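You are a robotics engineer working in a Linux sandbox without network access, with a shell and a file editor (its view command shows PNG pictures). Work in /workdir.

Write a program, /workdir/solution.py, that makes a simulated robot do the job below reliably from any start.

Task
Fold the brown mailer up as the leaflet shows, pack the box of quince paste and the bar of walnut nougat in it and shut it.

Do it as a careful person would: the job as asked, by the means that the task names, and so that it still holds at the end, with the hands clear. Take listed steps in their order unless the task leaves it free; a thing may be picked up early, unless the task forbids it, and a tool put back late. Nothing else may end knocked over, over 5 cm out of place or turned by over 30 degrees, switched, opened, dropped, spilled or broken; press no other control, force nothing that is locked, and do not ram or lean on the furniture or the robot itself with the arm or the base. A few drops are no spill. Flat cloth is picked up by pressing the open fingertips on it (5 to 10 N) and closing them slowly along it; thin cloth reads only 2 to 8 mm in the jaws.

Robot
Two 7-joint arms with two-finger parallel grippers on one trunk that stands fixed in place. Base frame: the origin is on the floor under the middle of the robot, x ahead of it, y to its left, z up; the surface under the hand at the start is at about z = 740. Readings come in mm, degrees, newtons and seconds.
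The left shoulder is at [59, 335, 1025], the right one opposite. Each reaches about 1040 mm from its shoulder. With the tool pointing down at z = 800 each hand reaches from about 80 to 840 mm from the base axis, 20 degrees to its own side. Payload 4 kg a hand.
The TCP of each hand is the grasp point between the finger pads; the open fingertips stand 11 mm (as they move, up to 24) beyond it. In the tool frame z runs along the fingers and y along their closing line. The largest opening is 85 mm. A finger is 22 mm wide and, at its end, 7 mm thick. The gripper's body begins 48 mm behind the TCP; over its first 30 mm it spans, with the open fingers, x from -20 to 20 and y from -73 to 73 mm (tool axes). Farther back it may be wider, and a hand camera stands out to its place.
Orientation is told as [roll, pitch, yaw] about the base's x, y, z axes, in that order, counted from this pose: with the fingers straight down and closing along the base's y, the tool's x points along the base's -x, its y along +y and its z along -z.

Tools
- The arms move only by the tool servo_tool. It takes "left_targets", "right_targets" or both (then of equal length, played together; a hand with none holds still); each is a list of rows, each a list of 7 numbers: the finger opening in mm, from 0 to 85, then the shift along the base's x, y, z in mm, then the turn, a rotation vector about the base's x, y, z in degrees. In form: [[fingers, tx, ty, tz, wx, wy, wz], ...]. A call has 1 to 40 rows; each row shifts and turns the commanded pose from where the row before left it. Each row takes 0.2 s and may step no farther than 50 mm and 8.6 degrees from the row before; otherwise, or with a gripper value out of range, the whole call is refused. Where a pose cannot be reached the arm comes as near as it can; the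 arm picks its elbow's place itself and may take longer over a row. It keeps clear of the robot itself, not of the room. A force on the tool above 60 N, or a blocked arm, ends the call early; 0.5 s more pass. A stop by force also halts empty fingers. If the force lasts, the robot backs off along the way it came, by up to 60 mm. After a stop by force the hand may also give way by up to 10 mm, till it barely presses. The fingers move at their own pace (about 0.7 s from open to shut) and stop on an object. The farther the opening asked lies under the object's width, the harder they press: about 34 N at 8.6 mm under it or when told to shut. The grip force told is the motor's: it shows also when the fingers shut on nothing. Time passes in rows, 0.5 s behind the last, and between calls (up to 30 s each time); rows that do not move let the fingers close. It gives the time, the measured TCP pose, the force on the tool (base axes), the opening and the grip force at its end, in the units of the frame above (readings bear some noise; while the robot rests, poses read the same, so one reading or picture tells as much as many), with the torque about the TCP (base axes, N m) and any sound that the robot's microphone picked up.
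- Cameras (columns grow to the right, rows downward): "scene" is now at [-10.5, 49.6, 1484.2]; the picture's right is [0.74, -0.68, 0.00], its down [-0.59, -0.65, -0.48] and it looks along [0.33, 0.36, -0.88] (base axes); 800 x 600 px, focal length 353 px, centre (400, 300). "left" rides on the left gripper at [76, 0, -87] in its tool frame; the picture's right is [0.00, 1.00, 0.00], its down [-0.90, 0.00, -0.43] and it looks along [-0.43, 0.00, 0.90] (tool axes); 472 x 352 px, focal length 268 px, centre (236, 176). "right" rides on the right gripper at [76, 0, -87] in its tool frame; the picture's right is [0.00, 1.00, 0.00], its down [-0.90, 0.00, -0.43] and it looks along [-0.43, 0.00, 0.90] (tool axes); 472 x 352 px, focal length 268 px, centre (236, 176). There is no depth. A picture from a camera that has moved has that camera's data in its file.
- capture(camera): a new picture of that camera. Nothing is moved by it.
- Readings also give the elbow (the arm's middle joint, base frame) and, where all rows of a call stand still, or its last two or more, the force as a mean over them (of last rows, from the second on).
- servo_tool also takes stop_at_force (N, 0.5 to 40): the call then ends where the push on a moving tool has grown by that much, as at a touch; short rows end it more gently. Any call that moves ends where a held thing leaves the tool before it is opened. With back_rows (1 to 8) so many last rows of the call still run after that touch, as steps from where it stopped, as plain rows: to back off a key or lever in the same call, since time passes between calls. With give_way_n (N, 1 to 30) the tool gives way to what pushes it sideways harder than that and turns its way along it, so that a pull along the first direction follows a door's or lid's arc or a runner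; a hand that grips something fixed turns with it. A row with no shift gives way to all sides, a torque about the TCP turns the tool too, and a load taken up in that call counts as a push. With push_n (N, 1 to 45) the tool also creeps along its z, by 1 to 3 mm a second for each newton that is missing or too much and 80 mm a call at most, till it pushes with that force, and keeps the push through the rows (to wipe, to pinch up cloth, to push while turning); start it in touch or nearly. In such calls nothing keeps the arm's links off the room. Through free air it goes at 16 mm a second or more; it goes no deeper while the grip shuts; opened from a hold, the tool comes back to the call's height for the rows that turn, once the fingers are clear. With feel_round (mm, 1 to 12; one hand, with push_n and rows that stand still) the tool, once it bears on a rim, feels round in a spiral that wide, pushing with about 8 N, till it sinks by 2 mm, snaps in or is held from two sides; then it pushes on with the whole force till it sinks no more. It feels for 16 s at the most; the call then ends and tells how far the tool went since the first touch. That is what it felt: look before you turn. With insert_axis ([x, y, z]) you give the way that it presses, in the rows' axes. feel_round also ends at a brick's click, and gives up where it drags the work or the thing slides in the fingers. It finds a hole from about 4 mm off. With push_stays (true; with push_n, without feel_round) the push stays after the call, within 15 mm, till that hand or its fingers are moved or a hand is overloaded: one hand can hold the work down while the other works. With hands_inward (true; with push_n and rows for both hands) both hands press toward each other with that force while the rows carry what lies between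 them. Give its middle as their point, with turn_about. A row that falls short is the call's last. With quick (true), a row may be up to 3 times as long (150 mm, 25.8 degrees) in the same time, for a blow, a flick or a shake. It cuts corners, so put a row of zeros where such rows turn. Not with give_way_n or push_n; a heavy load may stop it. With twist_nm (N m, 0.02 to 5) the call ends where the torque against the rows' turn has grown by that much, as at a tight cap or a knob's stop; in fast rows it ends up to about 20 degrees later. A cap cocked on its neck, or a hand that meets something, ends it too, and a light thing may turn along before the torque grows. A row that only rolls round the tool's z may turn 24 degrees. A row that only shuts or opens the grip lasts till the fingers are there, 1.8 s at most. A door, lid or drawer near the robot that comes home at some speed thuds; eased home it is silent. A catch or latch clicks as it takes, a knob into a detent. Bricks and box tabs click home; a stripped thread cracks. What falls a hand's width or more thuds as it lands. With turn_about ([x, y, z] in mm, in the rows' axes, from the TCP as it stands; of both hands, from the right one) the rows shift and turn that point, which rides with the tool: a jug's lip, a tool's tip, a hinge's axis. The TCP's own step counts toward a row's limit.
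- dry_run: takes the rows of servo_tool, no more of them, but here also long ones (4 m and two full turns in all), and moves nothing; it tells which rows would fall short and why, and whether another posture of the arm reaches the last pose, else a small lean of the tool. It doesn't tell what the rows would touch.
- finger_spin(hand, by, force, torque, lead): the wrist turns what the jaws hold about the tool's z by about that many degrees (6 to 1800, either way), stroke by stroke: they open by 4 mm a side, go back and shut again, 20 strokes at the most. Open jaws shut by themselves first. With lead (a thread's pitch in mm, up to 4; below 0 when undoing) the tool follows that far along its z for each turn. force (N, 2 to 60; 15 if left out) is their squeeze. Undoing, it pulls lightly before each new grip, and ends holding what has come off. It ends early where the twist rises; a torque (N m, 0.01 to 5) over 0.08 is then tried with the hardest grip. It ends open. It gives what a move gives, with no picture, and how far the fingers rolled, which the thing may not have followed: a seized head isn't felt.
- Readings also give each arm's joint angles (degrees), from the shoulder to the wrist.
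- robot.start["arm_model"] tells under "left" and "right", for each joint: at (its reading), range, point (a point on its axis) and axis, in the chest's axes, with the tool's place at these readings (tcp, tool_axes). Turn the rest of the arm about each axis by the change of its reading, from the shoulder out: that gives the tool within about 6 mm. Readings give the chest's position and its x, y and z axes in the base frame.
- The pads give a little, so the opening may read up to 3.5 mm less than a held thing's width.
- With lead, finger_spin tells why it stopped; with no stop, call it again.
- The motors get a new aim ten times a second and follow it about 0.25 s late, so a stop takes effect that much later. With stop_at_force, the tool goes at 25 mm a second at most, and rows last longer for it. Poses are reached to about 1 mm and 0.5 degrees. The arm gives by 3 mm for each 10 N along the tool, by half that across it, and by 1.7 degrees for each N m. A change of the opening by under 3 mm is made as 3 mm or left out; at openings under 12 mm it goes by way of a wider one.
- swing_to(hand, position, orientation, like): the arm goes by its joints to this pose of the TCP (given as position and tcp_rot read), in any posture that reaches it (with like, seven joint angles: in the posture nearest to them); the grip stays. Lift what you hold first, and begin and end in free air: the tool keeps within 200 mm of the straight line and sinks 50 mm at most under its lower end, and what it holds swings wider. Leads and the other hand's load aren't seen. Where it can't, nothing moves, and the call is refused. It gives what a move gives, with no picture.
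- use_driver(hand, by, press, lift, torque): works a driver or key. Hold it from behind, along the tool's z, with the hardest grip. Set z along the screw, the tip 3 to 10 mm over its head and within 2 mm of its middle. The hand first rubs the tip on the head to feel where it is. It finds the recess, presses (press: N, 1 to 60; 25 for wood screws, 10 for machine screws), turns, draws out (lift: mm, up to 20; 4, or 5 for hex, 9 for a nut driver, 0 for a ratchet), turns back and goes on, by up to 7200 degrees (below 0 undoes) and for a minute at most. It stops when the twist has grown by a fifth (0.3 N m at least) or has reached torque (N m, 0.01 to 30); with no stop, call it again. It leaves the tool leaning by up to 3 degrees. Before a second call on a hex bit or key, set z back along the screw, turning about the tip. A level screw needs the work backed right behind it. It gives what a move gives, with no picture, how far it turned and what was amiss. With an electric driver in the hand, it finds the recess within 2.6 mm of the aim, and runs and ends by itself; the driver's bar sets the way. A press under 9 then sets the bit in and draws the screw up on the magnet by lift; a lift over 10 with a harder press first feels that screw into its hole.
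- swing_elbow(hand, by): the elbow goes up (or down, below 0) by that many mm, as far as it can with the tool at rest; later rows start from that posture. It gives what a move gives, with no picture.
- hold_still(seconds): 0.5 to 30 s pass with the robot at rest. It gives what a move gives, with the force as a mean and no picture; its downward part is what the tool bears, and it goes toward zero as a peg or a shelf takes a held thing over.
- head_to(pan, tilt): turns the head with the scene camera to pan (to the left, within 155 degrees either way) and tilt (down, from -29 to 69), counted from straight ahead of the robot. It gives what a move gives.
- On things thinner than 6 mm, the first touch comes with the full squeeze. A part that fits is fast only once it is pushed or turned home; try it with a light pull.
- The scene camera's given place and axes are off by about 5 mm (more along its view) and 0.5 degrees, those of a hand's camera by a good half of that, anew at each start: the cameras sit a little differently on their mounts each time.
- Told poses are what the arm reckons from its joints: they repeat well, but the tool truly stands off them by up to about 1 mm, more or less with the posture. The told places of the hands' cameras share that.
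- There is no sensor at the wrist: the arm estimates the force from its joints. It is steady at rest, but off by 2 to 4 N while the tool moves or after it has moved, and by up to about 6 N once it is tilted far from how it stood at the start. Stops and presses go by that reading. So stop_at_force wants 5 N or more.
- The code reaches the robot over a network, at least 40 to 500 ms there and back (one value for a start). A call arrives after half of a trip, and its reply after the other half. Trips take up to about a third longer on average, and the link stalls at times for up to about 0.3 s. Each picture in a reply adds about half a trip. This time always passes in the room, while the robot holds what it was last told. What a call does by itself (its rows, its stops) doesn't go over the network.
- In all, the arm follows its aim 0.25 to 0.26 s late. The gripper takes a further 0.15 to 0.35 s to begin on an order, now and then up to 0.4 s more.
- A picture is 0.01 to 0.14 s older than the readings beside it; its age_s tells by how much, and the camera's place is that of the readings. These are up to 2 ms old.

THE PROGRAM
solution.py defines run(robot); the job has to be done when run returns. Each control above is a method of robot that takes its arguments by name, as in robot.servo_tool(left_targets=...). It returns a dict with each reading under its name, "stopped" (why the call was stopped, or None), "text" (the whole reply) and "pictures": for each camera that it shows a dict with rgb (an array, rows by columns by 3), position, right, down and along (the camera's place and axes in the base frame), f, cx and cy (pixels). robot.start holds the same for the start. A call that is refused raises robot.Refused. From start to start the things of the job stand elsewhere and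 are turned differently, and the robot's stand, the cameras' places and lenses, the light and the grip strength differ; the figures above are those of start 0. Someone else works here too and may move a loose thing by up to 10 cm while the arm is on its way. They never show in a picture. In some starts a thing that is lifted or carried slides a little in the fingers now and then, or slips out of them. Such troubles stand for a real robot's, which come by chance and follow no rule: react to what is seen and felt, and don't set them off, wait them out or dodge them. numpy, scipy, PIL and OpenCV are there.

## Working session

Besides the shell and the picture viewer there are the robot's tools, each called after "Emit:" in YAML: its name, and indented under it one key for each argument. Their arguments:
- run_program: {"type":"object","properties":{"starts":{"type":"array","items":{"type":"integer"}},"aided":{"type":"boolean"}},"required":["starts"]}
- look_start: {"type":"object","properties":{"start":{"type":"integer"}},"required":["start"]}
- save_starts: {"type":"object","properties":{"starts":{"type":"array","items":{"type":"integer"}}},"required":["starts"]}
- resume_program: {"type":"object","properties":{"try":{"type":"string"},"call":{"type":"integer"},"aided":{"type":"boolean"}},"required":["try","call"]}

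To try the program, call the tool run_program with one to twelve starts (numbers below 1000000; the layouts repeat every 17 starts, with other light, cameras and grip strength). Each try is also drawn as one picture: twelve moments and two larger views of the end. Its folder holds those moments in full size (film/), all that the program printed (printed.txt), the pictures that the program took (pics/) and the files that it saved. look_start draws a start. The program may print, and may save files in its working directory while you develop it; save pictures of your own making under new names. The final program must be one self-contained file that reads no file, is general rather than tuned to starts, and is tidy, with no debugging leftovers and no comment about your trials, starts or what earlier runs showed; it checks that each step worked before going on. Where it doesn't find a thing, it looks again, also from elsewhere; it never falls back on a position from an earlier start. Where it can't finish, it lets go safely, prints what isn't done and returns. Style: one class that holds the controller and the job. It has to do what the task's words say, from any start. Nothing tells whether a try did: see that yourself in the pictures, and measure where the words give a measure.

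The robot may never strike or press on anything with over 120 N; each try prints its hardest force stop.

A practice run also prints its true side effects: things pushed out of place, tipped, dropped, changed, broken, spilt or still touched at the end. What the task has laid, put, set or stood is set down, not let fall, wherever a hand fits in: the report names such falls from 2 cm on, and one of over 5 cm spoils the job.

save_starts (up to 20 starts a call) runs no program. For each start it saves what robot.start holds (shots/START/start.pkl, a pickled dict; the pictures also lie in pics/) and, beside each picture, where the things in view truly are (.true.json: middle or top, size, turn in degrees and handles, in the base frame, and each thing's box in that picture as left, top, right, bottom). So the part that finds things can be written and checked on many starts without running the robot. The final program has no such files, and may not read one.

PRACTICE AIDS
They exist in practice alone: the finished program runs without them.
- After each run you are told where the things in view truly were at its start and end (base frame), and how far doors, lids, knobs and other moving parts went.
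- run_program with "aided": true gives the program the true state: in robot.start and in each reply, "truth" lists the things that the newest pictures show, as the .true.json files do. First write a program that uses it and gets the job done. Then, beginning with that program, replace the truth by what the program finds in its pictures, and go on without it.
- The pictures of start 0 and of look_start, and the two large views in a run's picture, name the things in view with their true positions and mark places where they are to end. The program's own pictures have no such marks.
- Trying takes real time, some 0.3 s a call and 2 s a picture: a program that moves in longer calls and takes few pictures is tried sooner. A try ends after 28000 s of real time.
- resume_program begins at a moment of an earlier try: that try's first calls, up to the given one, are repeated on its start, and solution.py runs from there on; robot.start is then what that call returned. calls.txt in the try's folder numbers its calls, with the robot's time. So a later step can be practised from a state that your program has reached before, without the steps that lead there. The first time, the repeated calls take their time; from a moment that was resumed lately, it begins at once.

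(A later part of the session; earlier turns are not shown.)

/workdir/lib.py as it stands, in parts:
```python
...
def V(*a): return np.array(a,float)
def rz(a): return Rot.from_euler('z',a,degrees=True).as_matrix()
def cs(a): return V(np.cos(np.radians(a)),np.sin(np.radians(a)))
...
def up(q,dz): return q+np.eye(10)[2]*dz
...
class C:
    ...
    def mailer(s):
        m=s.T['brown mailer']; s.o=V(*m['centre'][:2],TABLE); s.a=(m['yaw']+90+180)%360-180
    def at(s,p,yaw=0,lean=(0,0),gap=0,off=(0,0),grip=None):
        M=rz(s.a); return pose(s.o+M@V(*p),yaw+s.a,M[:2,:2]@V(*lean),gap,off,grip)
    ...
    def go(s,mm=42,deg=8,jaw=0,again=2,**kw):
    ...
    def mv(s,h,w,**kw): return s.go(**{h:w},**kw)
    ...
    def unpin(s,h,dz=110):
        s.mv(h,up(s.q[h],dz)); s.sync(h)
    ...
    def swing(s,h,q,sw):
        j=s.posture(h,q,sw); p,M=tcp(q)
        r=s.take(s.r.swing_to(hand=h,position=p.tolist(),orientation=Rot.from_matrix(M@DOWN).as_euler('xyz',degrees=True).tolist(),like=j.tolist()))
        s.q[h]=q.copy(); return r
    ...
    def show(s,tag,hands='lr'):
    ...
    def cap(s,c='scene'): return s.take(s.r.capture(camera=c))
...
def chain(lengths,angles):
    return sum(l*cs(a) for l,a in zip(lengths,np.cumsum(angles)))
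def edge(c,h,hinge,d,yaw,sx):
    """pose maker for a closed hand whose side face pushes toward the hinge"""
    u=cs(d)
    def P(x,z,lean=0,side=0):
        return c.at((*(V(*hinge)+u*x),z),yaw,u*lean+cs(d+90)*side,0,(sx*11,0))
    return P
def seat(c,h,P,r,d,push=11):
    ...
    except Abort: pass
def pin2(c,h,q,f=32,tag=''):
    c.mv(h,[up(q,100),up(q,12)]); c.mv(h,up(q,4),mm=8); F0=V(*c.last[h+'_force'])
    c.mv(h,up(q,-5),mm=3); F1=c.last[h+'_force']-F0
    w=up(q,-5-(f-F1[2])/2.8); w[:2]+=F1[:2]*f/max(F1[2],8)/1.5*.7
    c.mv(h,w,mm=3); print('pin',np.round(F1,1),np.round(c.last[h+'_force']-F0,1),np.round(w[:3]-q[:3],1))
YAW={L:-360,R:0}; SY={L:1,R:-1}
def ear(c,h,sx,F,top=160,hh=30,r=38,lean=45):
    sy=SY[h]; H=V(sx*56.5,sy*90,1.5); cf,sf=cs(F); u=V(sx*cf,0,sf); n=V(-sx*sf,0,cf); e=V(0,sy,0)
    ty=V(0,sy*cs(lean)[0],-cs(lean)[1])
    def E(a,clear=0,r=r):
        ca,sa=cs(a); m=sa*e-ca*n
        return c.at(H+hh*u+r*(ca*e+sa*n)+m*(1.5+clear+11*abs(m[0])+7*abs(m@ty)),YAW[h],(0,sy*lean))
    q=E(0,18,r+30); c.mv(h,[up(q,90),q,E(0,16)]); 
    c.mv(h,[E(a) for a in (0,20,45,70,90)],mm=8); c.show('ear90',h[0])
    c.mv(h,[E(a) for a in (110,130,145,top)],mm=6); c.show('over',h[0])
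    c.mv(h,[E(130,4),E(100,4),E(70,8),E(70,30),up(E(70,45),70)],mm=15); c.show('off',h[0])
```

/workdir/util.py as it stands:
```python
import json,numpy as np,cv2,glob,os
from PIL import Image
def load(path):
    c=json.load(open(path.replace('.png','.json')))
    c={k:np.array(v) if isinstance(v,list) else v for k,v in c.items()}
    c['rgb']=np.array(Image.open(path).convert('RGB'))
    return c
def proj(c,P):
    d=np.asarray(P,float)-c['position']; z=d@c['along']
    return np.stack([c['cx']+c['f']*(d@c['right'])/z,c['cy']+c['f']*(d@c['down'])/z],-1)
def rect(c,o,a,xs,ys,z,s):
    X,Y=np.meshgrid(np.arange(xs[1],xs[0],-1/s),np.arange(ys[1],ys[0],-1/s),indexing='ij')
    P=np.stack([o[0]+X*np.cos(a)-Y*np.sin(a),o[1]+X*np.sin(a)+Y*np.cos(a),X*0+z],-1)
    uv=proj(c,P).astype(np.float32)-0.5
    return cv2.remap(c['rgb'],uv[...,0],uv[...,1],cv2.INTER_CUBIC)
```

Emit:
resume_program:
  try: "030_start0"
  call: 97
  aided: true

```text
start 0: the program ran to its end; ended at 273 s after 33 calls; force stops 0; side effects: gift tray was pushed out of place; gift is still touched; picture: runs/031_start0/film.png
truly, at the start (base frame, mm): brown mailer middle [446.0, 617.0, 741.0], turned -103.0 degrees; box of quince paste middle [530.0, 228.0, 753.0], turned 169.0 degrees; brown mailer inside top [450.0, 616.0, 743.0], turned -103.0 degrees; bar of walnut nougat middle [407.0, 239.0, 753.0], turned 180.0 degrees; brown mailer back wall middle [533.0, 596.0, 741.0], turned to -0.0 degrees (shut 90.0, open 0.0); brown mailer right back ear middle [505.0, 485.0, 741.0], turned to 0.0 degrees (shut 90.0, open 0.0); brown mailer right outer wall middle [417.0, 494.0, 741.0], turned to -0.0 degrees (shut 90.0, open 0.0); brown mailer lid middle [618.0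, 577.0, 741.0], turned to -0.0 degrees (shut 90.0, open 0.0); brown mailer right wall top middle [409.0, 459.0, 741.0], turned to 0.0 degrees (shut 90.0, open 0.0); brown mailer right lid wing middle [594.0, 473.0, 741.0], turned to 0.0 degrees (shut 90.0, open 0.0); brown mailer front wall middle [360.0, 637.0, 741.0], turned to 0.0 degrees (shut 90.0, open 0.0); brown mailer left back ear middle [558.0, 709.0, 741.0], turned to 0.0 degrees (shut 90.0, open 0.0); brown mailer right front ear middle [335.0, 525.0, 741.0], turned to -0.0 degrees (shut 90.0, open 0.0); brown mailer right inner wall middle [401.0, 425.0, 741.0], turned to 0.0 degrees (shut 90.0, open 0.0); brown mailer left outer wall middle [475.0, 739.0, 741.0], turned to -0.0 degrees (shut 90.0, open 0.0); brown mailer left lid wing middle [642.0, 680.0, 741.0], turned to 0.0 degrees (shut 90.0, open 0.0)
truly, at the end (base frame, mm): brown mailer middle [388.0, 253.0, 741.0], turned -90.0 degrees; box of quince paste middle [780.0, 204.0, 753.0], turned -96.0 degrees; brown mailer inside top [392.0, 253.0, 743.0], turned -90.0 degrees; bar of walnut nougat middle [780.0, 80.0, 753.0], turned -85.0 degrees; brown mailer left front ear middle [335.0, 348.0, 781.0], turned to 77.3 degrees (shut 90.0, open 0.0); brown mailer left back ear middle [446.0, 349.0, 781.0], turned to 76.9 degrees (shut 90.0, open 0.0); brown mailer left outer wall middle [387.0, 379.0, 742.0], turned to 0.0 degrees (shut 90.0, open 0.0); brown mailer front wall middle [315.0, 253.0, 769.0], turned to 58.8 degrees (shut 90.0, open 0.0); brown mailer back wall middle [466.0, 254.0, 766.0], turned to 48.0 degrees (shut 90.0, open 0.0); brown mailer right front ear middle [337.0, 158.0, 781.0], turned to 77.6 degrees (shut 90.0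, open 0.0); brown mailer left wall top middle [387.0, 415.0, 742.0], turned to -0.0 degrees (shut 90.0, open 0.0); brown mailer right wall top middle [389.0, 92.0, 742.0], turned to -0.0 degrees (shut 90.0, open 0.0); brown mailer right inner wall middle [389.0, 56.0, 742.0], turned to -0.0 degrees (shut 90.0, open 0.0); brown mailer right outer wall middle [389.0, 127.0, 742.0], turned to 0.0 degrees (shut 90.0, open 0.0); brown mailer left inner wall middle [386.0, 451.0, 742.0], turned to -0.0 degrees (shut 90.0, open 0.0); brown mailer right back ear middle [448.0, 158.0, 781.0], turned to 75.8 degrees (shut 90.0, open 0.0)
truly, parts that move: brown mailer back wall turns from 90 (shut) to 0 (open) degrees: -0 at the start, -0 to 128 on the way, 48 at the end; brown mailer right back ear turns from 90 (shut) to 0 (open) degrees: 0 at the start, 0 to 148.1 on the way, 75.8 at the end; brown mailer right outer wall turns from 90 (shut) to 0 (open) degrees: -0 at the start, -0 to 0.1 on the way, 0 at the end; brown mailer lid turns from 90 (shut) to 0 (open) degrees: -0 at the start, -35.9 to 48.8 on the way, -5.5 at the end; brown mailer right wall top turns from 90 (shut) to 0 (open) degrees: 0 at the start, 0 to 0 on the way, -0 at the end; brown mailer right lid wing turns from 90 (shut) to 0 (open) degrees: 0 at the start, 0 to 0 on the way, 0 at the end; brown mailer front wall turns from 90 (shut) to 0 (open) degrees: 0 at the start, 0 to 76.1 on the way, 58.8 at the end; brown mailer left back ear turns from 90 (shut) to 0 (open) degrees: 0 at the start, 0 to 150.6 on the way, 76.9 at the end
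pin [-1.4 -3.   5.9] [ 0.3  0.6 15.5] [ -2.6  -5.6 -14.3]
[5] pin | l(107.3,163.6,229.4) F(0.8,0.7,0.4) g20.4/0.2 | r(-25.2,-13.9,2.3) F(-0.5,1.5,16.1) g0.0/23.3 | m[0, 1, 1] y0 t0 B=58 F=68 lfe=-1 lW=1 L=-6 rfe=-1 J[-18, 53, -27, 48, 20, 118, -94]sw24[61, 61, -1, 59, 1, 59, 118]sw2
[7] swung | l(59.9,200.2,160.3) F(-0.1,0.2,0.1) g0.0/24.4 | m[0, 1, 1] y0 t0 B=58 F=68 lfe=-1 lW=1 L=-6 rfe=-1 J[-75, 61, -66, 85, 11, 78, -165]sw55
[9] ear90 | l(40.5,97.0,47.2) F(-0.3,1.6,0.3) g0.0/24.6 | m[0, 0, 1] y0 t0 B=66 F=68 lbe=88 lfe=-1 lW=1 L=-6 rfe=-1
[10] over | l(52.0,57.8,39.7) F(-1.3,0.4,2.3) g0.0/24.6 | m[0, 0, 1] y0 t0 B=49 F=68 lbe=151 lfe=-1 lW=1 L=-6 rfe=-1
[11] off | l(58.2,155.1,106.4) F(-0.8,0.9,1.4) g0.0/24.6 | m[0, 0, 1] y0 t0 B=48 F=68 lbe=77 lfe=-1 lW=1 L=-6 rfe=-1
[13] ear90 | l(-32.4,96.0,43.7) F(-2.0,1.2,1.0) g0.0/24.7 | m[0, 0, 1] y0 t0 B=48 F=76 lbe=77 lfe=88 lW=1 L=-6 rfe=-1
[14] over | l(-46.0,58.2,38.2) F(0.2,0.8,1.6) g0.0/24.5 | m[0, 0, 1] y0 t0 B=48 F=60 lbe=77 lfe=152 lW=1 L=-6 rfe=-1
[15] off | l(-52.3,155.3,105.6) F(-1.1,0.4,0.2) g0.0/24.6 | m[0, 0, 1] y0 t0 B=48 F=59 lbe=77 lfe=77 L=-6 rfe=-1
[15] left | l(-52.3,155.3,105.6) F(-1.1,0.4,0.2) g0.0/24.6 | m[0, 0, 1] y0 t0 B=48 F=59 lbe=77 lfe=77 L=-6 rfe=-1 J[-80, 50, -49, 110, 0, 61, -145]sw36
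pin [-2.7  0.1 13. ] [-0.2  2.4 28.8] [ -3.1   0.1 -11.8]
[23] pin | l(-4.2,50.2,2.2) F(0.0,3.6,29.4) g0.0/23.9 | r(-0.4,-199.9,160.3) F(-0.7,-1.4,0.5) g0.0/27.4 | m[0, 0, 1] y0 t0 B=48 F=59 lbe=77 lfe=77 lW=1 L=-6 rfe=-1 J[-32, 47, -52, 128, 67, 39, -161]sw36[-15, 41, -57, 119, -25, 13, 176]sw36
[25] ear90 | r(40.5,-97.7,48.2) F(0.0,-2.3,-1.4) g0.0/27.4 | m[0, -1, 1] y0 t0 B=67 F=59 lbe=77 lfe=77 L=-6 rbe=86 rfe=-1
[26] over | r(52.1,-59.0,40.6) F(-0.7,-2.6,-1.6) g0.0/27.3 | m[0, -1, 1] y0 t0 B=49 F=59 lbe=77 lfe=77 L=-6 rbe=148 rfe=-1
[27] off | r(57.7,-154.7,106.0) F(-1.2,-0.1,-0.8) g0.0/27.2 | m[0, -1, 1] y0 t0 B=48 F=59 lbe=77 lfe=77 lW=1 L=-6 rbe=76
[29] ear90 | r(-32.5,-97.6,44.3) F(-1.7,-1.3,-1.6) g0.0/27.2 | m[0, -1, 1] y0 t0 B=48 F=76 lbe=77 lfe=77 lW=1 L=-6 rbe=76 rfe=87
[30] over | r(-46.0,-58.8,38.9) F(1.1,0.2,0.1) g0.0/24.1 | m[0, -1, 1] y0 t0 B=48 F=60 lbe=77 lfe=77 lW=1 L=-6 rbe=76 rfe=152
[31] off | r(-51.8,-155.6,105.9) F(-0.7,-0.2,-1.2) g0.0/27.2 | m[0, -1, 1] y0 t0 B=48 F=59 lbe=77 lfe=77 lW=1 L=-6 rbe=76 rfe=78
[33] right | r(-51.8,-155.6,105.9) F(-0.7,-0.2,-1.2) g0.0/27.2 | m[0, -1, 1] y0 t0 B=48 F=59 lbe=77 lfe=77 rbe=76 rfe=78 J[-2, 47, -53, 126, 10, -6, 138]sw37
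```

```bash
cd /workdir && ls runs/031*/pics && python3 - <<'EOF'
from PIL import Image
import glob
fs=sorted(glob.glob('runs/031*/pics/*.png'))
r=[f for f in fs if 'right' in f][-1]; s=[f for f in fs if 'scene' in f][-2]
a=Image.open(r).convert('RGB').resize((944,704),Image.LANCZOS); b=Image.open(s).convert('RGB').crop((290,180,470,340)).resize((792,704),Image.LANCZOS)
W=Image.new('RGB',(1736,704)); W.paste(a,(0,0)); W.paste(b,(944,0)); W.point(lambda v:int(255*(v/255)**0.7)).save('pics/a.png')
EOF
```

```text
127_scene.json
127_scene.png
146_scene.json
146_scene.png
163_right.json
163_right.png
164_scene.json
164_scene.png
```

View /workdir/pics/a.png

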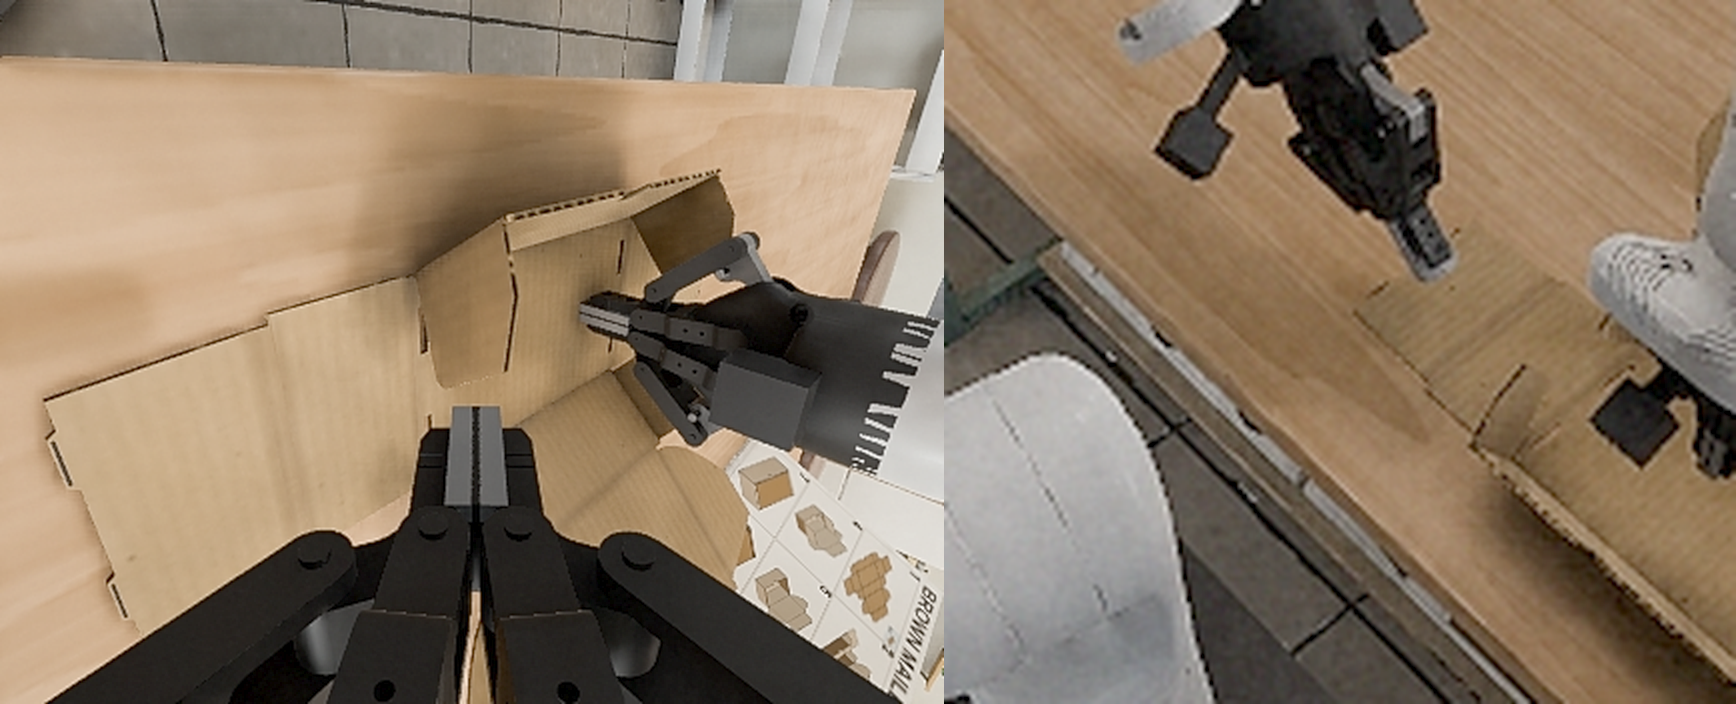

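```bash
cd /workdir && python3 - <<'EOF'
from util import *
from lib import *
c=load('runs/031_start0/pics/163_right.png')
o=V(388,253,740); F=58.8; a=77.6; sx=-1; sy=-1
H=o+V(sx*56.5,sy*90,1.5); cf,sf=cs(F); u=V(sx*cf,0,sf); n=V(-sx*sf,0,cf); e=V(0,sy,0); d=cs(a)[0]*e+cs(a)[1]*n; m=np.cross(u,d)
for p in ((507,219),(517,298),(505,370),(440,386),(417,275)):
    v=c['along']+c['right']*(p[0]/2-c['cx'])/c['f']+c['down']*(p[1]/2-c['cy'])/c['f']
    t=(H-c['position'])@m/(v@m); P=c['position']+t*v-H; print(p,round(P@u,1),round(P@d,1))
EOF
grep -o '"brown mailer right front ear.\{300\}' shots/0/pics/000_scene.true.json | head -2; python3 -c "
import json
for t in json.load(open('/workdir/shots/0/pics/000_scene.true.json'))['things']:
    if 'front ear' in t['name'] or t['name']=='brown mailer' or 'inside' in t['name'] or 'wing' in t['name']: print(t)"
```

```text
(507, 219) 65.8 1.4
(517, 298) 62.0 29.0
(505, 370) 47.9 52.2
(440, 386) 5.7 51.2
(417, 275) 5.7 1.7
"brown mailer right front ear", "centre": [335.0, 525.0, 741.0], "handles": [[334.0, 505.0, 741.0]], "moves": "turns", "axis": [-0.97, 0.23, 0.0], "pivot": [338.0, 549.0, 741.0], "now": -0.0, "shut_open": [90.0, 0.0], "box": [358, 231, 386, 251]}, {"name": "brown mailer right inner wall", "centre": [401.0, 425.0, 741.0], "handl
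{'name': 'brown mailer', 'centre': [446.0, 617.0, 741.0], 'size': [186.0, 113.0, 3.0], 'yaw': -103.0, 'tilt': 0, 'foot_top_z': [740.0, 743.0], 'box': [358, 175, 415, 231]}
{'name': 'brown mailer inside', 'top': [450.0, 616.0, 743.0], 'size': [142.0, 86.0], 'yaw': -103.0}
{'name': 'brown mailer right lid wing', 'centre': [594.0, 473.0, 741.0], 'handles': [[599.0, 447.0, 741.0]], 'moves': 'turns', 'axis': [-0.97, 0.23, 0.0], 'pivot': [598.0, 497.0, 741.0], 'now': 0.0, 'shut_open': [90.0, 0.0], 'box': [434, 192, 468, 212]}
{'name': 'brown mailer right front ear', 'centre': [335.0, 525.0, 741.0], 'handles': [[334.0, 505.0, 741.0]], 'moves': 'turns', 'axis': [-0.97, 0.23, 0.0], 'pivot': [338.0, 549.0, 741.0], 'now': -0.0, 'shut_open': [90.0, 0.0], 'box': [358, 231, 386, 251]}
{'name': 'brown mailer left lid wing', 'centre': [642.0, 680.0, 741.0], 'handles': [[658.0, 701.0, 741.0]], 'moves': 'turns', 'axis': [0.97, -0.23, 0.0], 'pivot': [635.0, 657.0, 741.0], 'now': 0.0, 'shut_open': [90.0, 0.0], 'box': [403, 150, 431, 169]}
```

```bash
cd /workdir && cat >> lib.py <<'EOF'
def side(c,h,X=0):
    sy=SY[h]
    def S(y,z,lean=0,g=0,t=6.5,grip=None): return c.at((X,sy*(93.2+y),z),YAW[h],(0,sy*lean),g,(0,-sy*(g/2+t)),grip)
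    P=lambda x,z: S(x,z)
    c.mv(h,P(145,120))
    z0,r=seat(c,h,P,134.5,90*sy,10)
    c.mv(h,[P(*(V(r-62,z0)+(62-p)*cs(a))) for a,p in ((10,10),(20,10),(30,9),(42,7))],mm=2.5); c.show('lift',h[0])
    c.mv(h,[P(130,28),P(142,18),S(142,3.5,15)],mm=10); c.show('rel',h[0])
    def E(O,D,m,lean,g=0,push=0):
        e=chain((65.1,6.9,62-push),(O,D/2,D/2))+(0,1.5)
        return S(*(e-m*cs(90-lean)),lean,g)
    c.mv(h,[E(0,14,10,15,0,2),E(8,30,10,15),E(20,45,10,15),E(32,58,10,10)],mm=6); c.show('ratchet',h[0])
    c.mv(h,[E(20,35,10,10),S(125,40,10),S(140,25,10)],mm=15); c.show('rel',h[0])
    c.mv(h,[S(140,25,10,60)],jaw=30); c.mv(h,[S(130,22,10,60)],mm=10)
    def K(O,D,r=42,t=6.5,g=60,lean=0,grip=None):
        return S(*(chain((65.1,6.9,r),(O,D/2,D/2))+(0,1.5)+1.5*cs(O+D-90)),lean,g,t,grip)
    c.mv(h,[E(12,22,20,10,60),E(25,35,20,10,60),K(42,45,lean=5)],mm=8); c.show('up',h[0])
    c.mv(h,[K(60,55),K(75,70)],mm=8); c.show('up',h[0])
    c.mv(h,[K(85,82),K(90,92)],mm=6); c.show('flat',h[0])
    def N(D,margin):
        y=(chain((65.1,6.9,35.5),(90,D/2,D/2))+1.5*cs(D))[0]
        return K(90,D,35.5,0,1.5-y+margin)
    c.mv(h,[N(105,10),N(120,4),N(135,1)],mm=4,jaw=4); c.show('down',h[0])
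    c.mv(h,[N(150,0),N(162,0)],mm=4,jaw=3); c.show('down',h[0])
    q=N(180,0); q[9]=0; c.mv(h,q,mm=2); c.mv(h,[q]*3); c.show('pinch',h[0])
    return q
EOF
cat > ex/g3.py <<'EOF'
def job(robot):
    c=C(robot); c.mailer(); c.a=0
    c.q[L]=c.at((-8,50,-9),-90)
    q=side(c,R); c.cap(R)
    q=c.at((0,-89.7,32),0,gap=30); c.mv(R,q); c.show('open','r'); c.mv(R,up(q,110)); c.cap(R); c.cap(); c.show('end','rj')
EOF
./mk g3; tail -1 runs/031*/calls.txt
```

```text
130 272.9 s capture
```

Emit:
resume_program:
  try: "031_start0"
  call: 130
  aided: true

```text
start 0: the program ran to its end; ended at 319 s after 22 calls; force stops 0; side effects: gift tray was pushed out of place; gift is still touched; picture: runs/032_start0/film.png
truly, at the start (base frame, mm): brown mailer middle [446.0, 617.0, 741.0], turned -103.0 degrees; box of quince paste middle [530.0, 228.0, 753.0], turned 169.0 degrees; brown mailer inside top [450.0, 616.0, 743.0], turned -103.0 degrees; bar of walnut nougat middle [407.0, 239.0, 753.0], turned 180.0 degrees; brown mailer back wall middle [533.0, 596.0, 741.0], turned to -0.0 degrees (shut 90.0, open 0.0); brown mailer right back ear middle [505.0, 485.0, 741.0], turned to 0.0 degrees (shut 90.0, open 0.0); brown mailer right outer wall middle [417.0, 494.0, 741.0], turned to -0.0 degrees (shut 90.0, open 0.0); brown mailer lid middle [618.0, 577.0, 741.0], turned to -0.0 degrees (shut 90.0, open 0.0); brown mailer right wall top middle [409.0, 459.0, 741.0], turned to 0.0 degrees (shut 90.0, open 0.0); brown mailer right lid wing middle [594.0, 473.0, 741.0], turned to 0.0 degrees (shut 90.0, open 0.0); brown mailer front wall middle [360.0, 637.0, 741.0], turned to 0.0 degrees (shut 90.0, open 0.0); brown mailer left back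 ear middle [558.0, 709.0, 741.0], turned to 0.0 degrees (shut 90.0, open 0.0); brown mailer right front ear middle [335.0, 525.0, 741.0], turned to -0.0 degrees (shut 90.0, open 0.0); brown mailer right inner wall middle [401.0, 425.0, 741.0], turned to 0.0 degrees (shut 90.0, open 0.0); brown mailer left outer wall middle [475.0, 739.0, 741.0], turned to -0.0 degrees (shut 90.0, open 0.0); brown mailer left lid wing middle [642.0, 680.0, 741.0], turned to 0.0 degrees (shut 90.0, open 0.0)
truly, at the end (base frame, mm): brown mailer middle [388.0, 253.0, 741.0], turned -90.0 degrees; box of quince paste middle [780.0, 204.0, 753.0], turned -96.0 degrees; brown mailer inside top [392.0, 253.0, 743.0], turned -90.0 degrees; bar of walnut nougat middle [780.0, 80.0, 753.0], turned -85.0 degrees; brown mailer left front ear middle [335.0, 348.0, 781.0], turned to 77.3 degrees (shut 90.0, open 0.0); brown mailer left back ear middle [446.0, 349.0, 781.0], turned to 76.9 degrees (shut 90.0, open 0.0); brown mailer left outer wall middle [387.0, 379.0, 742.0], turned to 0.0 degrees (shut 90.0, open 0.0); brown mailer front wall middle [315.0, 253.0, 769.0], turned to 58.8 degrees (shut 90.0, open 0.0); brown mailer back wall middle [466.0, 254.0, 766.0], turned to 48.0 degrees (shut 90.0, open 0.0); brown mailer left wall top middle [387.0, 415.0, 742.0], turned to -0.0 degrees (shut 90.0, open 0.0); brown mailer right front ear middle [337.0, 158.0, 781.0], turned to 77.6 degrees (shut 90.0, open 0.0); brown mailer right back ear middle [448.0, 158.0, 781.0], turned to 75.8 degrees (shut 90.0, open 0.0); brown mailer left inner wall middle [386.0, 450.0, 742.0], turned to -0.0 degrees (shut 90.0, open 0.0); brown mailer right lid wing middle [529.0, 148.0, 827.0], turned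 to 0.0 degrees (shut 90.0, open 0.0); brown mailer lid middle [528.0, 255.0, 827.0], turned to -5.5 degrees (shut 90.0, open 0.0); brown mailer left lid wing middle [527.0, 361.0, 827.0], turned to 1.3 degrees (shut 90.0, open 0.0)
truly, parts that move: brown mailer back wall turns from 90 (shut) to 0 (open) degrees: -0 at the start, -0 to 66.6 on the way, 48 at the end; brown mailer right back ear turns from 90 (shut) to 0 (open) degrees: 0 at the start, 0 to 148.1 on the way, 75.8 at the end; brown mailer right outer wall turns from 90 (shut) to 0 (open) degrees: -0 at the start, -0 to 0.2 on the way, 0.2 at the end; brown mailer lid turns from 90 (shut) to 0 (open) degrees: -0 at the start, -5.5 to -0 on the way, -5.5 at the end; brown mailer right wall top turns from 90 (shut) to 0 (open) degrees: 0 at the start, -1.7 to 12.6 on the way, -1.6 at the end; brown mailer right lid wing turns from 90 (shut) to 0 (open) degrees: 0 at the start, 0 to 0 on the way, 0 at the end; brown mailer front wall turns from 90 (shut) to 0 (open) degrees: 0 at the start, 0 to 76.1 on the way, 58.8 at the end; brown mailer left back ear turns from 90 (shut) to 0 (open) degrees: 0 at the start, 0 to 150.6 on the way, 76.9 at the end
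[4] seat z0=-0.3 edge=132.9 lag=8.4 | r(0.5,-226.1,-0.3) F(-0.8,-15.7,6.6) g0.0/27.5 | m[0, 0, 1] y0 t0 B=48 F=59 lbe=77 lfe=77 rbe=76 rfe=78
[5] lift | r(0.4,-213.3,37.8) F(-0.9,-12.5,7.5) g0.0/26.8 | m[0, 0, 1] y0 t0 B=48 F=59 lbe=77 lfe=77 rbe=76 rfe=78 rI=24 rT=13
[6] rel | r(-0.7,-234.3,4.2) F(-2.9,-0.3,-0.4) g0.0/27.3 | m[0, 0, 1] y0 t0 B=48 F=59 lbe=77 lfe=77 rbe=76 rfe=78 rI=7
[7] ratchet | r(0.1,-149.5,93.8) F(-1.4,0.5,-0.1) g0.0/27.6 | m[0, 0, 1] y0 t0 B=48 F=59 lbe=77 lfe=77 rbe=76 rfe=78 rI=13 rT=-2
[8] rel | r(-0.6,-232.0,25.4) F(-0.5,-0.7,-1.6) g0.0/26.8 | m[0, 0, 1] y0 t0 B=48 F=59 lbe=77 lfe=77 rbe=76 rfe=78 rI=13 rT=-2
[11] up | r(-0.0,-147.3,93.1) F(-0.4,0.0,-0.9) g59.8/0.0 | m[0, 0, 1] y0 t0 B=48 F=59 lbe=77 lfe=77 rbe=76 rfe=78 rI=13 rT=-2
[12] up | r(-0.6,-73.0,96.1) F(-2.0,0.6,-1.0) g59.8/0.1 | m[0, 0, 1] y0 t0 B=48 F=59 lbe=77 lfe=77 rbe=76 rfe=78 rI=13 rT=-2
[13] flat | r(0.2,-44.7,71.4) F(-0.7,0.1,0.4) g59.8/0.1 | m[0, 0, 1] y0 t0 B=48 F=59 lbe=77 lfe=77 rbe=76 rfe=78 rI=13 rT=-2
[14] down | r(-0.7,-59.1,45.0) F(-0.6,0.5,1.6) g35.4/0.2 | m[0, 0, 1] y0 t0 B=48 F=59 lbe=77 lfe=77 rbe=76 rfe=78 rI=13 rT=-2
[15] down | r(-0.2,-72.6,35.0) F(-0.2,-0.5,0.6) g21.1/0.0 | m[0, 0, 1] y0 t0 B=48 F=59 lbe=77 lfe=77 rbe=76 rfe=78 rI=13 rT=-2
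[17] pinch | r(-0.8,-83.5,31.6) F(-0.6,0.7,0.3) g0.0/25.3 | m[0, 0, 1] y0 t0 B=48 F=59 lbe=77 lfe=77 rbe=76 rfe=78 rI=13 rT=-2
[19] open | r(-1.0,-88.5,32.7) F(-0.6,1.1,0.4) g29.9/0.1 | m[0, 0, 1] y0 t0 B=48 F=59 lbe=77 lfe=77 rbe=76 rfe=78 rI=13 rT=-2
[22] end | r(-0.8,-89.1,142.6) F(-0.8,1.0,-0.7) g29.9/0.1 | m[0, 0, 1] y0 t0 B=48 F=59 lbe=77 lfe=77 lW=1 L=-6 rbe=76 rfe=78 J[46, 47, -23, 64, 18, 72, 112]sw19
```

```bash
cd /workdir && python3 - <<'EOF'
s=open('lib.py').read()
a=s.index("    c.mv(h,[P(*(V(r-62,z0)"); b=s.index("    def K(O,D")
s=s[:a]+'''    c.mv(h,[P(*(V(r-62,z0)+(62-p)*cs(a))) for a,p in ((10,10),(20,10),(30,9),(42,7),(52,6))],mm=2.5); c.show('lift',h[0])
    c.mv(h,[P(128,32),P(141,20),P(141,z0+1)],mm=10); c.show('rel',h[0])
    def E(O,D,m,lean,g=0,push=0):
        e=chain((65.1,6.9,62-push),(O,D/2,D/2))+(0,1.5)
        return S(*(e-m*cs(90-lean)),lean,g)
    c.mv(h,[E(0,9,10,0,0,3),E(0,20,10,0,0,3),E(5,32,10,5,0,2)],mm=4); c.show('ratchet',h[0])
    c.mv(h,[E(15,45,10,10,0,1),E(32,58,10,10)],mm=6); c.show('ratchet',h[0])
    c.mv(h,[E(20,35,10,10),S(125,40,10),S(140,25,10)],mm=15); c.show('rel',h[0])
    c.mv(h,[S(140,25,10,60)],jaw=30); c.mv(h,[S(130,22,10,60)],mm=10)
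'''+s[b:]
open('lib.py','w').write(s)
EOF
./mk g3
```

```text
(no output)
```

Emit:
resume_program:
  try: "031_start0"
  call: 130
  aided: true

```text
start 0: the program ran to its end; ended at 324 s after 24 calls; force stops 0; side effects: gift tray was pushed out of place; gift is still touched; picture: runs/033_start0/film.png
truly, at the start (base frame, mm): brown mailer middle [446.0, 617.0, 741.0], turned -103.0 degrees; box of quince paste middle [530.0, 228.0, 753.0], turned 169.0 degrees; brown mailer inside top [450.0, 616.0, 743.0], turned -103.0 degrees; bar of walnut nougat middle [407.0, 239.0, 753.0], turned 180.0 degrees; brown mailer back wall middle [533.0, 596.0, 741.0], turned to -0.0 degrees (shut 90.0, open 0.0); brown mailer right back ear middle [505.0, 485.0, 741.0], turned to 0.0 degrees (shut 90.0, open 0.0); brown mailer right outer wall middle [417.0, 494.0, 741.0], turned to -0.0 degrees (shut 90.0, open 0.0); brown mailer lid middle [618.0, 577.0, 741.0], turned to -0.0 degrees (shut 90.0, open 0.0); brown mailer right wall top middle [409.0, 459.0, 741.0], turned to 0.0 degrees (shut 90.0, open 0.0); brown mailer right lid wing middle [594.0, 473.0, 741.0], turned to 0.0 degrees (shut 90.0, open 0.0); brown mailer front wall middle [360.0, 637.0, 741.0], turned to 0.0 degrees (shut 90.0, open 0.0); brown mailer left back ear middle [558.0, 709.0, 741.0], turned to 0.0 degrees (shut 90.0, open 0.0); brown mailer right front ear middle [335.0, 525.0, 741.0], turned to -0.0 degrees (shut 90.0, open 0.0); brown mailer right inner wall middle [401.0, 425.0, 741.0], turned to 0.0 degrees (shut 90.0, open 0.0); brown mailer left outer wall middle [475.0, 739.0, 741.0], turned to -0.0 degrees (shut 90.0, open 0.0); brown mailer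 left lid wing middle [642.0, 680.0, 741.0], turned to 0.0 degrees (shut 90.0, open 0.0)
truly, at the end (base frame, mm): brown mailer middle [388.0, 254.0, 741.0], turned -90.0 degrees; box of quince paste middle [780.0, 204.0, 753.0], turned -96.0 degrees; brown mailer inside top [392.0, 254.0, 743.0], turned -90.0 degrees; bar of walnut nougat middle [780.0, 80.0, 753.0], turned -85.0 degrees; brown mailer left front ear middle [335.0, 349.0, 781.0], turned to 77.3 degrees (shut 90.0, open 0.0); brown mailer left back ear middle [447.0, 350.0, 781.0], turned to 76.9 degrees (shut 90.0, open 0.0); brown mailer left outer wall middle [387.0, 380.0, 742.0], turned to 0.0 degrees (shut 90.0, open 0.0); brown mailer right inner wall middle [389.0, 124.0, 830.0], turned to 48.0 degrees (shut 90.0, open 0.0); brown mailer front wall middle [314.0, 253.0, 769.0], turned to 58.3 degrees (shut 90.0, open 0.0); brown mailer back wall middle [466.0, 254.0, 766.0], turned to 47.5 degrees (shut 90.0, open 0.0); brown mailer left wall top middle [387.0, 415.0, 742.0], turned to -0.0 degrees (shut 90.0, open 0.0); brown mailer right wall top middle [389.0, 119.0, 796.0], turned to 1.7 degrees (shut 90.0, open 0.0); brown mailer right front ear middle [337.0, 158.0, 781.0], turned to 77.6 degrees (shut 90.0, open 0.0); brown mailer right back ear middle [448.0, 158.0, 781.0], turned to 75.8 degrees (shut 90.0, open 0.0); brown mailer right outer wall middle [389.0, 141.0, 768.0], turned to 53.0 degrees (shut 90.0, open 0.0); brown mailer left inner wall middle [386.0, 451.0, 742.0], turned to -0.0 degrees (shut 90.0, open 0.0)
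truly, parts that move: brown mailer back wall turns from 90 (shut) to 0 (open) degrees: -0 at the start, -0 to 48.1 on the way, 47.5 at the end; brown mailer right back ear turns from 90 (shut) to 0 (open) degrees: 0 at the start, 0 to 107 on the way, 75.8 at the end; brown mailer right outer wall turns from 90 (shut) to 0 (open) degrees: -0 at the start, -0 to 101.4 on the way, 53 at the end; brown mailer lid turns from 90 (shut) to 0 (open) degrees: -0 at the start, -5.5 to -0 on the way, -5.5 at the end; brown mailer right wall top turns from 90 (shut) to 0 (open) degrees: 0 at the start, 0 to 12.8 on the way, 1.7 at the end; brown mailer right lid wing turns from 90 (shut) to 0 (open) degrees: 0 at the start, 0 to 0 on the way, 0 at the end; brown mailer front wall turns from 90 (shut) to 0 (open) degrees: 0 at the start, 0 to 58.8 on the way, 58.3 at the end; brown mailer left back ear turns from 90 (shut) to 0 (open) degrees: 0 at the start, 0 to 76.9 on the way, 76.9 at the end
[4] seat z0=-0.3 edge=133.0 lag=8.5 | r(1.0,-226.2,-0.6) F(0.4,-15.3,6.7) g0.0/28.0 | m[0, 0, 1] y0 t0 B=48 F=59 lbe=77 lfe=77 rbe=76 rfe=78
[5] lift | r(0.6,-204.7,46.8) F(-1.2,-9.3,9.3) g0.0/27.2 | m[0, 0, 1] y0 t0 B=48 F=59 lbe=77 lfe=77 rbe=76 rfe=78 rI=39 rT=9
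[6] rel | r(-0.7,-234.2,0.7) F(-1.6,1.4,1.3) g0.0/27.7 | m[0, 0, 1] y0 t0 B=48 F=59 lbe=77 lfe=77 rbe=76 rfe=78 rI=16
[7] ratchet | r(0.2,-211.0,36.4) F(0.0,-4.5,0.2) g0.0/27.5 | m[0, 1, 1] y0 t0 B=48 F=59 lbe=77 lfe=77 rbe=76 rfe=78 rI=36 rO=3 rT=11
[8] ratchet | r(-0.6,-148.7,95.0) F(-1.0,-1.4,0.1) g0.0/27.3 | m[0, 0, 1] y0 t0 B=48 F=59 lbe=77 lfe=77 rbe=76 rfe=78 rI=42 rO=39 rT=13
[9] rel | r(-0.2,-232.9,26.1) F(0.3,0.0,-0.4) g0.0/27.1 | m[0, 0, 1] y0 t0 B=48 F=59 lbe=77 lfe=77 rbe=76 rfe=78 rI=20 rO=16 rT=1
[12] up | r(0.0,-146.6,94.1) F(0.6,-0.8,-0.9) g59.5/0.1 | m[0, 0, 1] y0 t0 B=48 F=59 lbe=77 lfe=77 rbe=76 rfe=78 rI=33 rO=49 rT=8
[13] up | r(-0.6,-72.4,96.9) F(-1.7,-0.6,1.4) g59.8/0.4 | m[0, 0, 1] y0 t0 B=48 F=59 lbe=77 lfe=77 rbe=88 rfe=88 rI=36 rO=88 rT=10
[14] flat | r(-1.1,-42.3,75.0) F(-0.1,0.3,4.9) g60.9/0.8 | m[0, 0, 1] y0 t0 B=48 F=58 lbe=77 lfe=77 rbe=107 rfe=112 rI=59 rO=101 rT=12
[15] down | r(-0.2,-56.4,52.1) F(0.7,-1.4,7.7) g41.1/5.0 | m[0, 0, 1] y0 t0 B=47 F=58 lbe=77 lfe=77 rbe=99 rfe=101 rI=84 rO=96 rT=4
[16] down | r(-0.2,-67.7,47.0) F(-0.7,0.1,16.5) g33.7/14.1 | m[0, 0, 1] y0 t0 B=48 F=58 lbe=77 lfe=77 rbe=102 rfe=105 rI=76 rO=98 rT=5
[18] pinch | r(-0.3,-78.5,43.6) F(-0.2,-0.1,16.3) g35.4/13.8 | m[0, 0, 1] y0 t0 B=47 F=58 lbe=77 lfe=77 rbe=95 rfe=95 rI=85 rO=93 rT=7
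(left the tool)
[21] open | r(-0.6,-83.1,41.4) F(-3.4,0.5,16.5) g36.7/3.8 | m[0, 0, 1] y0 t0 B=48 F=58 lbe=77 lfe=77 rbe=95 rfe=96 rI=89 rO=94 rT=5
[24] end | r(0.0,-90.3,139.0) F(-0.9,-1.4,-0.8) g29.9/0.1 | m[0, 1, 1] y0 t0 B=48 F=58 lbe=77 lfe=77 rbe=76 rfe=78 rI=48 rO=53 rT=2 J[45, 48, -24, 64, 18, 72, 113]sw19
```

```bash
cd /workdir && python3 - <<'EOF'
s=open('lib.py').read()
s=s[:s.index('def pin2')]
open('lib.py','w').write(s)
open('steps.py','w').write('''YAW={L:-360,R:0}; SY={L:1,R:-1}
def pin(c,h,q,f=32):
    c.mv(h,[up(q,100),up(q,12)]); c.mv(h,up(q,4),mm=8); F0=V(*c.last[h+'_force']); w=up(q,-6)
    for k in range(3):
        c.mv(h,w,mm=3); F=c.last[h+'_force']-F0
        if F[2]>f-4: break
        w=w.copy(); w[2]-=(f-F[2])/2.4; w[:2]+=np.clip(F[:2]*f/max(F[2],12)/1.5*.7,-5,5)
    print('pin',np.round(F,1),np.round(c.q[h][:3]-q[:3],1))
def front(c):
    c.swing(L,c.at((42,-30,150),-90,(15,0)),45); pin(c,L,c.at((42,-30,3),-90,(15,0)),36)
    P=edge(c,R,(-56.5,-30),180,0,-1)
    c.mv(R,P(80,150)); z0,r=seat(c,R,P,64.5,180)
    c.mv(R,[P(*((64.5-p)*cs(a)+(r-64.5,z0))) for a,p in ((10,11),(20,11),(30,10),(45,7))],mm=2.5); c.show('lift','r')
    c.mv(R,[P(60,28),P(72,18),P(72,4)],mm=8)
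    c.mv(R,[P(*((64.5-p)*cs(a)+(0,-13))) for a,p in ((16,6),(30,6),(45,5),(60,3),(75,2))],mm=5)
    c.mv(R,[P(*(r*cs(a)+1.5*cs(a-90)+(0,1.5)),lean) for a,r,lean in ((90,50,0),(105,50,5),(120,48,12),(135,46,18),(145,45,22),(156,45,25))],mm=5); c.show('over','r')
    c.mv(R,[P(-25,42,18),P(-5,50,10),P(35,60),P(45,120)],mm=12); c.unpin(L); c.show('done','r')
def back(c):
    q=c.at((-40,-10,3),0,(-10,-5))
    c.go(left=c.at((200,0,150),-180),right=up(q,130))
    pin(c,R,q,36)
    P=edge(c,L,(56.5,-10),0,-180,-1)
    z0,r=seat(c,L,P,233.5,0,9)
    c.mv(L,[P(*(p*cs(a)+(r-233.5,z0))) for a,p in ((4,225),(8,225),(14,225),(22,224),(28,222))],mm=4); c.show('lift','l')
    c.mv(L,[P(228,50),P(240,30),P(240,3)],mm=15)
    def E(a,p,lean=0,m=17): return P(*(p*cs(a)-m*cs(90-lean)),lean)
    c.mv(L,[E(*a) for a in ((5,228),(12,228),(20,228),(30,229),(40,229),(55,228))],mm=10); c.show('up','l')
    c.mv(L,[E(*a) for a in ((40,232),(25,236),(15,245))]+[P(235,130)],mm=25)
    def W(x,z,lean=0,g=70,grip=None): return c.at((56.5+x,110,z),-90,(lean,0),g,(0,g/2),grip)
    c.mv(L,[W(180,130,12),W(175,30,12),W(168,8,12)],mm=30)
    def H(B,l,lean,m=32,**k): return W(*(chain((65,94),(B,l))-m*cs(90-lean)+(0,1.5)),lean,**k)
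    c.mv(L,[H(8,14,12),H(18,24,12),H(30,35,8),H(43,45,0)],mm=10); c.show('push','l')
    def G(B,l=None,g=3,grip=0):
        l=90-B if l is None else l
        return W(*(chain((65,62),(B,l))+(1.5,1.5)),90-B-l,g,grip)
    c.mv(L,G(43,None,10,10),jaw=8); c.mv(L,[G(43)]*4); c.show('grip','l')
    for A in(((55,),(70,),(85,),(100,),(115,)),((130,-34),(142,-42),(155,-52))):
        c.mv(L,[G(*a) for a in A],mm=6); c.show(f'a{A[-1]}','l')
    c.mv(L,[G(a) for a in (135,120,105)]+[G(90,-10),G(78,-15)],mm=10,deg=4)
    c.mv(L,G(78,-15,20,20)); c.show('open','l')
    q=G(78,-15,20,20); q[:3]+=rz(c.a)@V(0,70,10); c.mv(L,[q,up(q,80)]); c.show('done','r')
def ear(c,h,sx,F,top=160,hh=30,r=38,lean=45):
    sy=SY[h]; H=V(sx*56.5,sy*90,1.5); e=V(0,sy,0)
    ty=V(0,sy*cs(lean)[0],-cs(lean)[1])
    def E(a,clear=0,r=r,dF=0):
        cf,sf=cs(F+dF); u=V(sx*cf,0,sf); n=V(-sx*sf,0,cf)
        ca,sa=cs(a); m=sa*e-ca*n
        return c.at(H+hh*u+r*(ca*e+sa*n)+m*(1.5+clear+11*abs(m[0])+7*abs(m@ty)),YAW[h],(0,sy*lean))
    q=E(0,24,r+30); c.mv(h,[up(q,90),q,E(0,20)])
    c.mv(h,[E(a) for a in (0,20,45,70,90,110,130,145,top)],mm=7); c.show('over',h[0])
    c.mv(h,[E(140,dF=8),E(120,dF=14),E(100,dF=14),E(70,8,dF=8),E(70,30),up(E(70,45),70)],mm=12); c.show('off',h[0])
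def ears(c):
    c.mv(L,c.at((60,230,200),-90)); c.swing(L,c.at((60,200,160),-360,(0,45)),60)
    ear(c,L,1,70); ear(c,L,-1,75)
    c.unpin(R); c.cap(); c.mailer()
    c.mv(R,c.at((0,-200,160),0,(0,-45)))
    c.swing(L,c.at((-5,50,160),-90),45); pin(c,L,c.at((-5,50,3),-90))
    ear(c,R,1,68); ear(c,R,-1,72)
''')
open('mk','w').write('#!/bin/bash\ncat lib.py steps.py ex/$1.py > solution.py\n')
open('ex/g1.py','w').write('''def job(robot):
    c=C(robot); c.mailer(); c.a=1
    front(c); c.mailer(); back(c); c.mailer(); ears(c); c.cap(R)
''')
EOF
./mk g1
```

```text
(no output)
```

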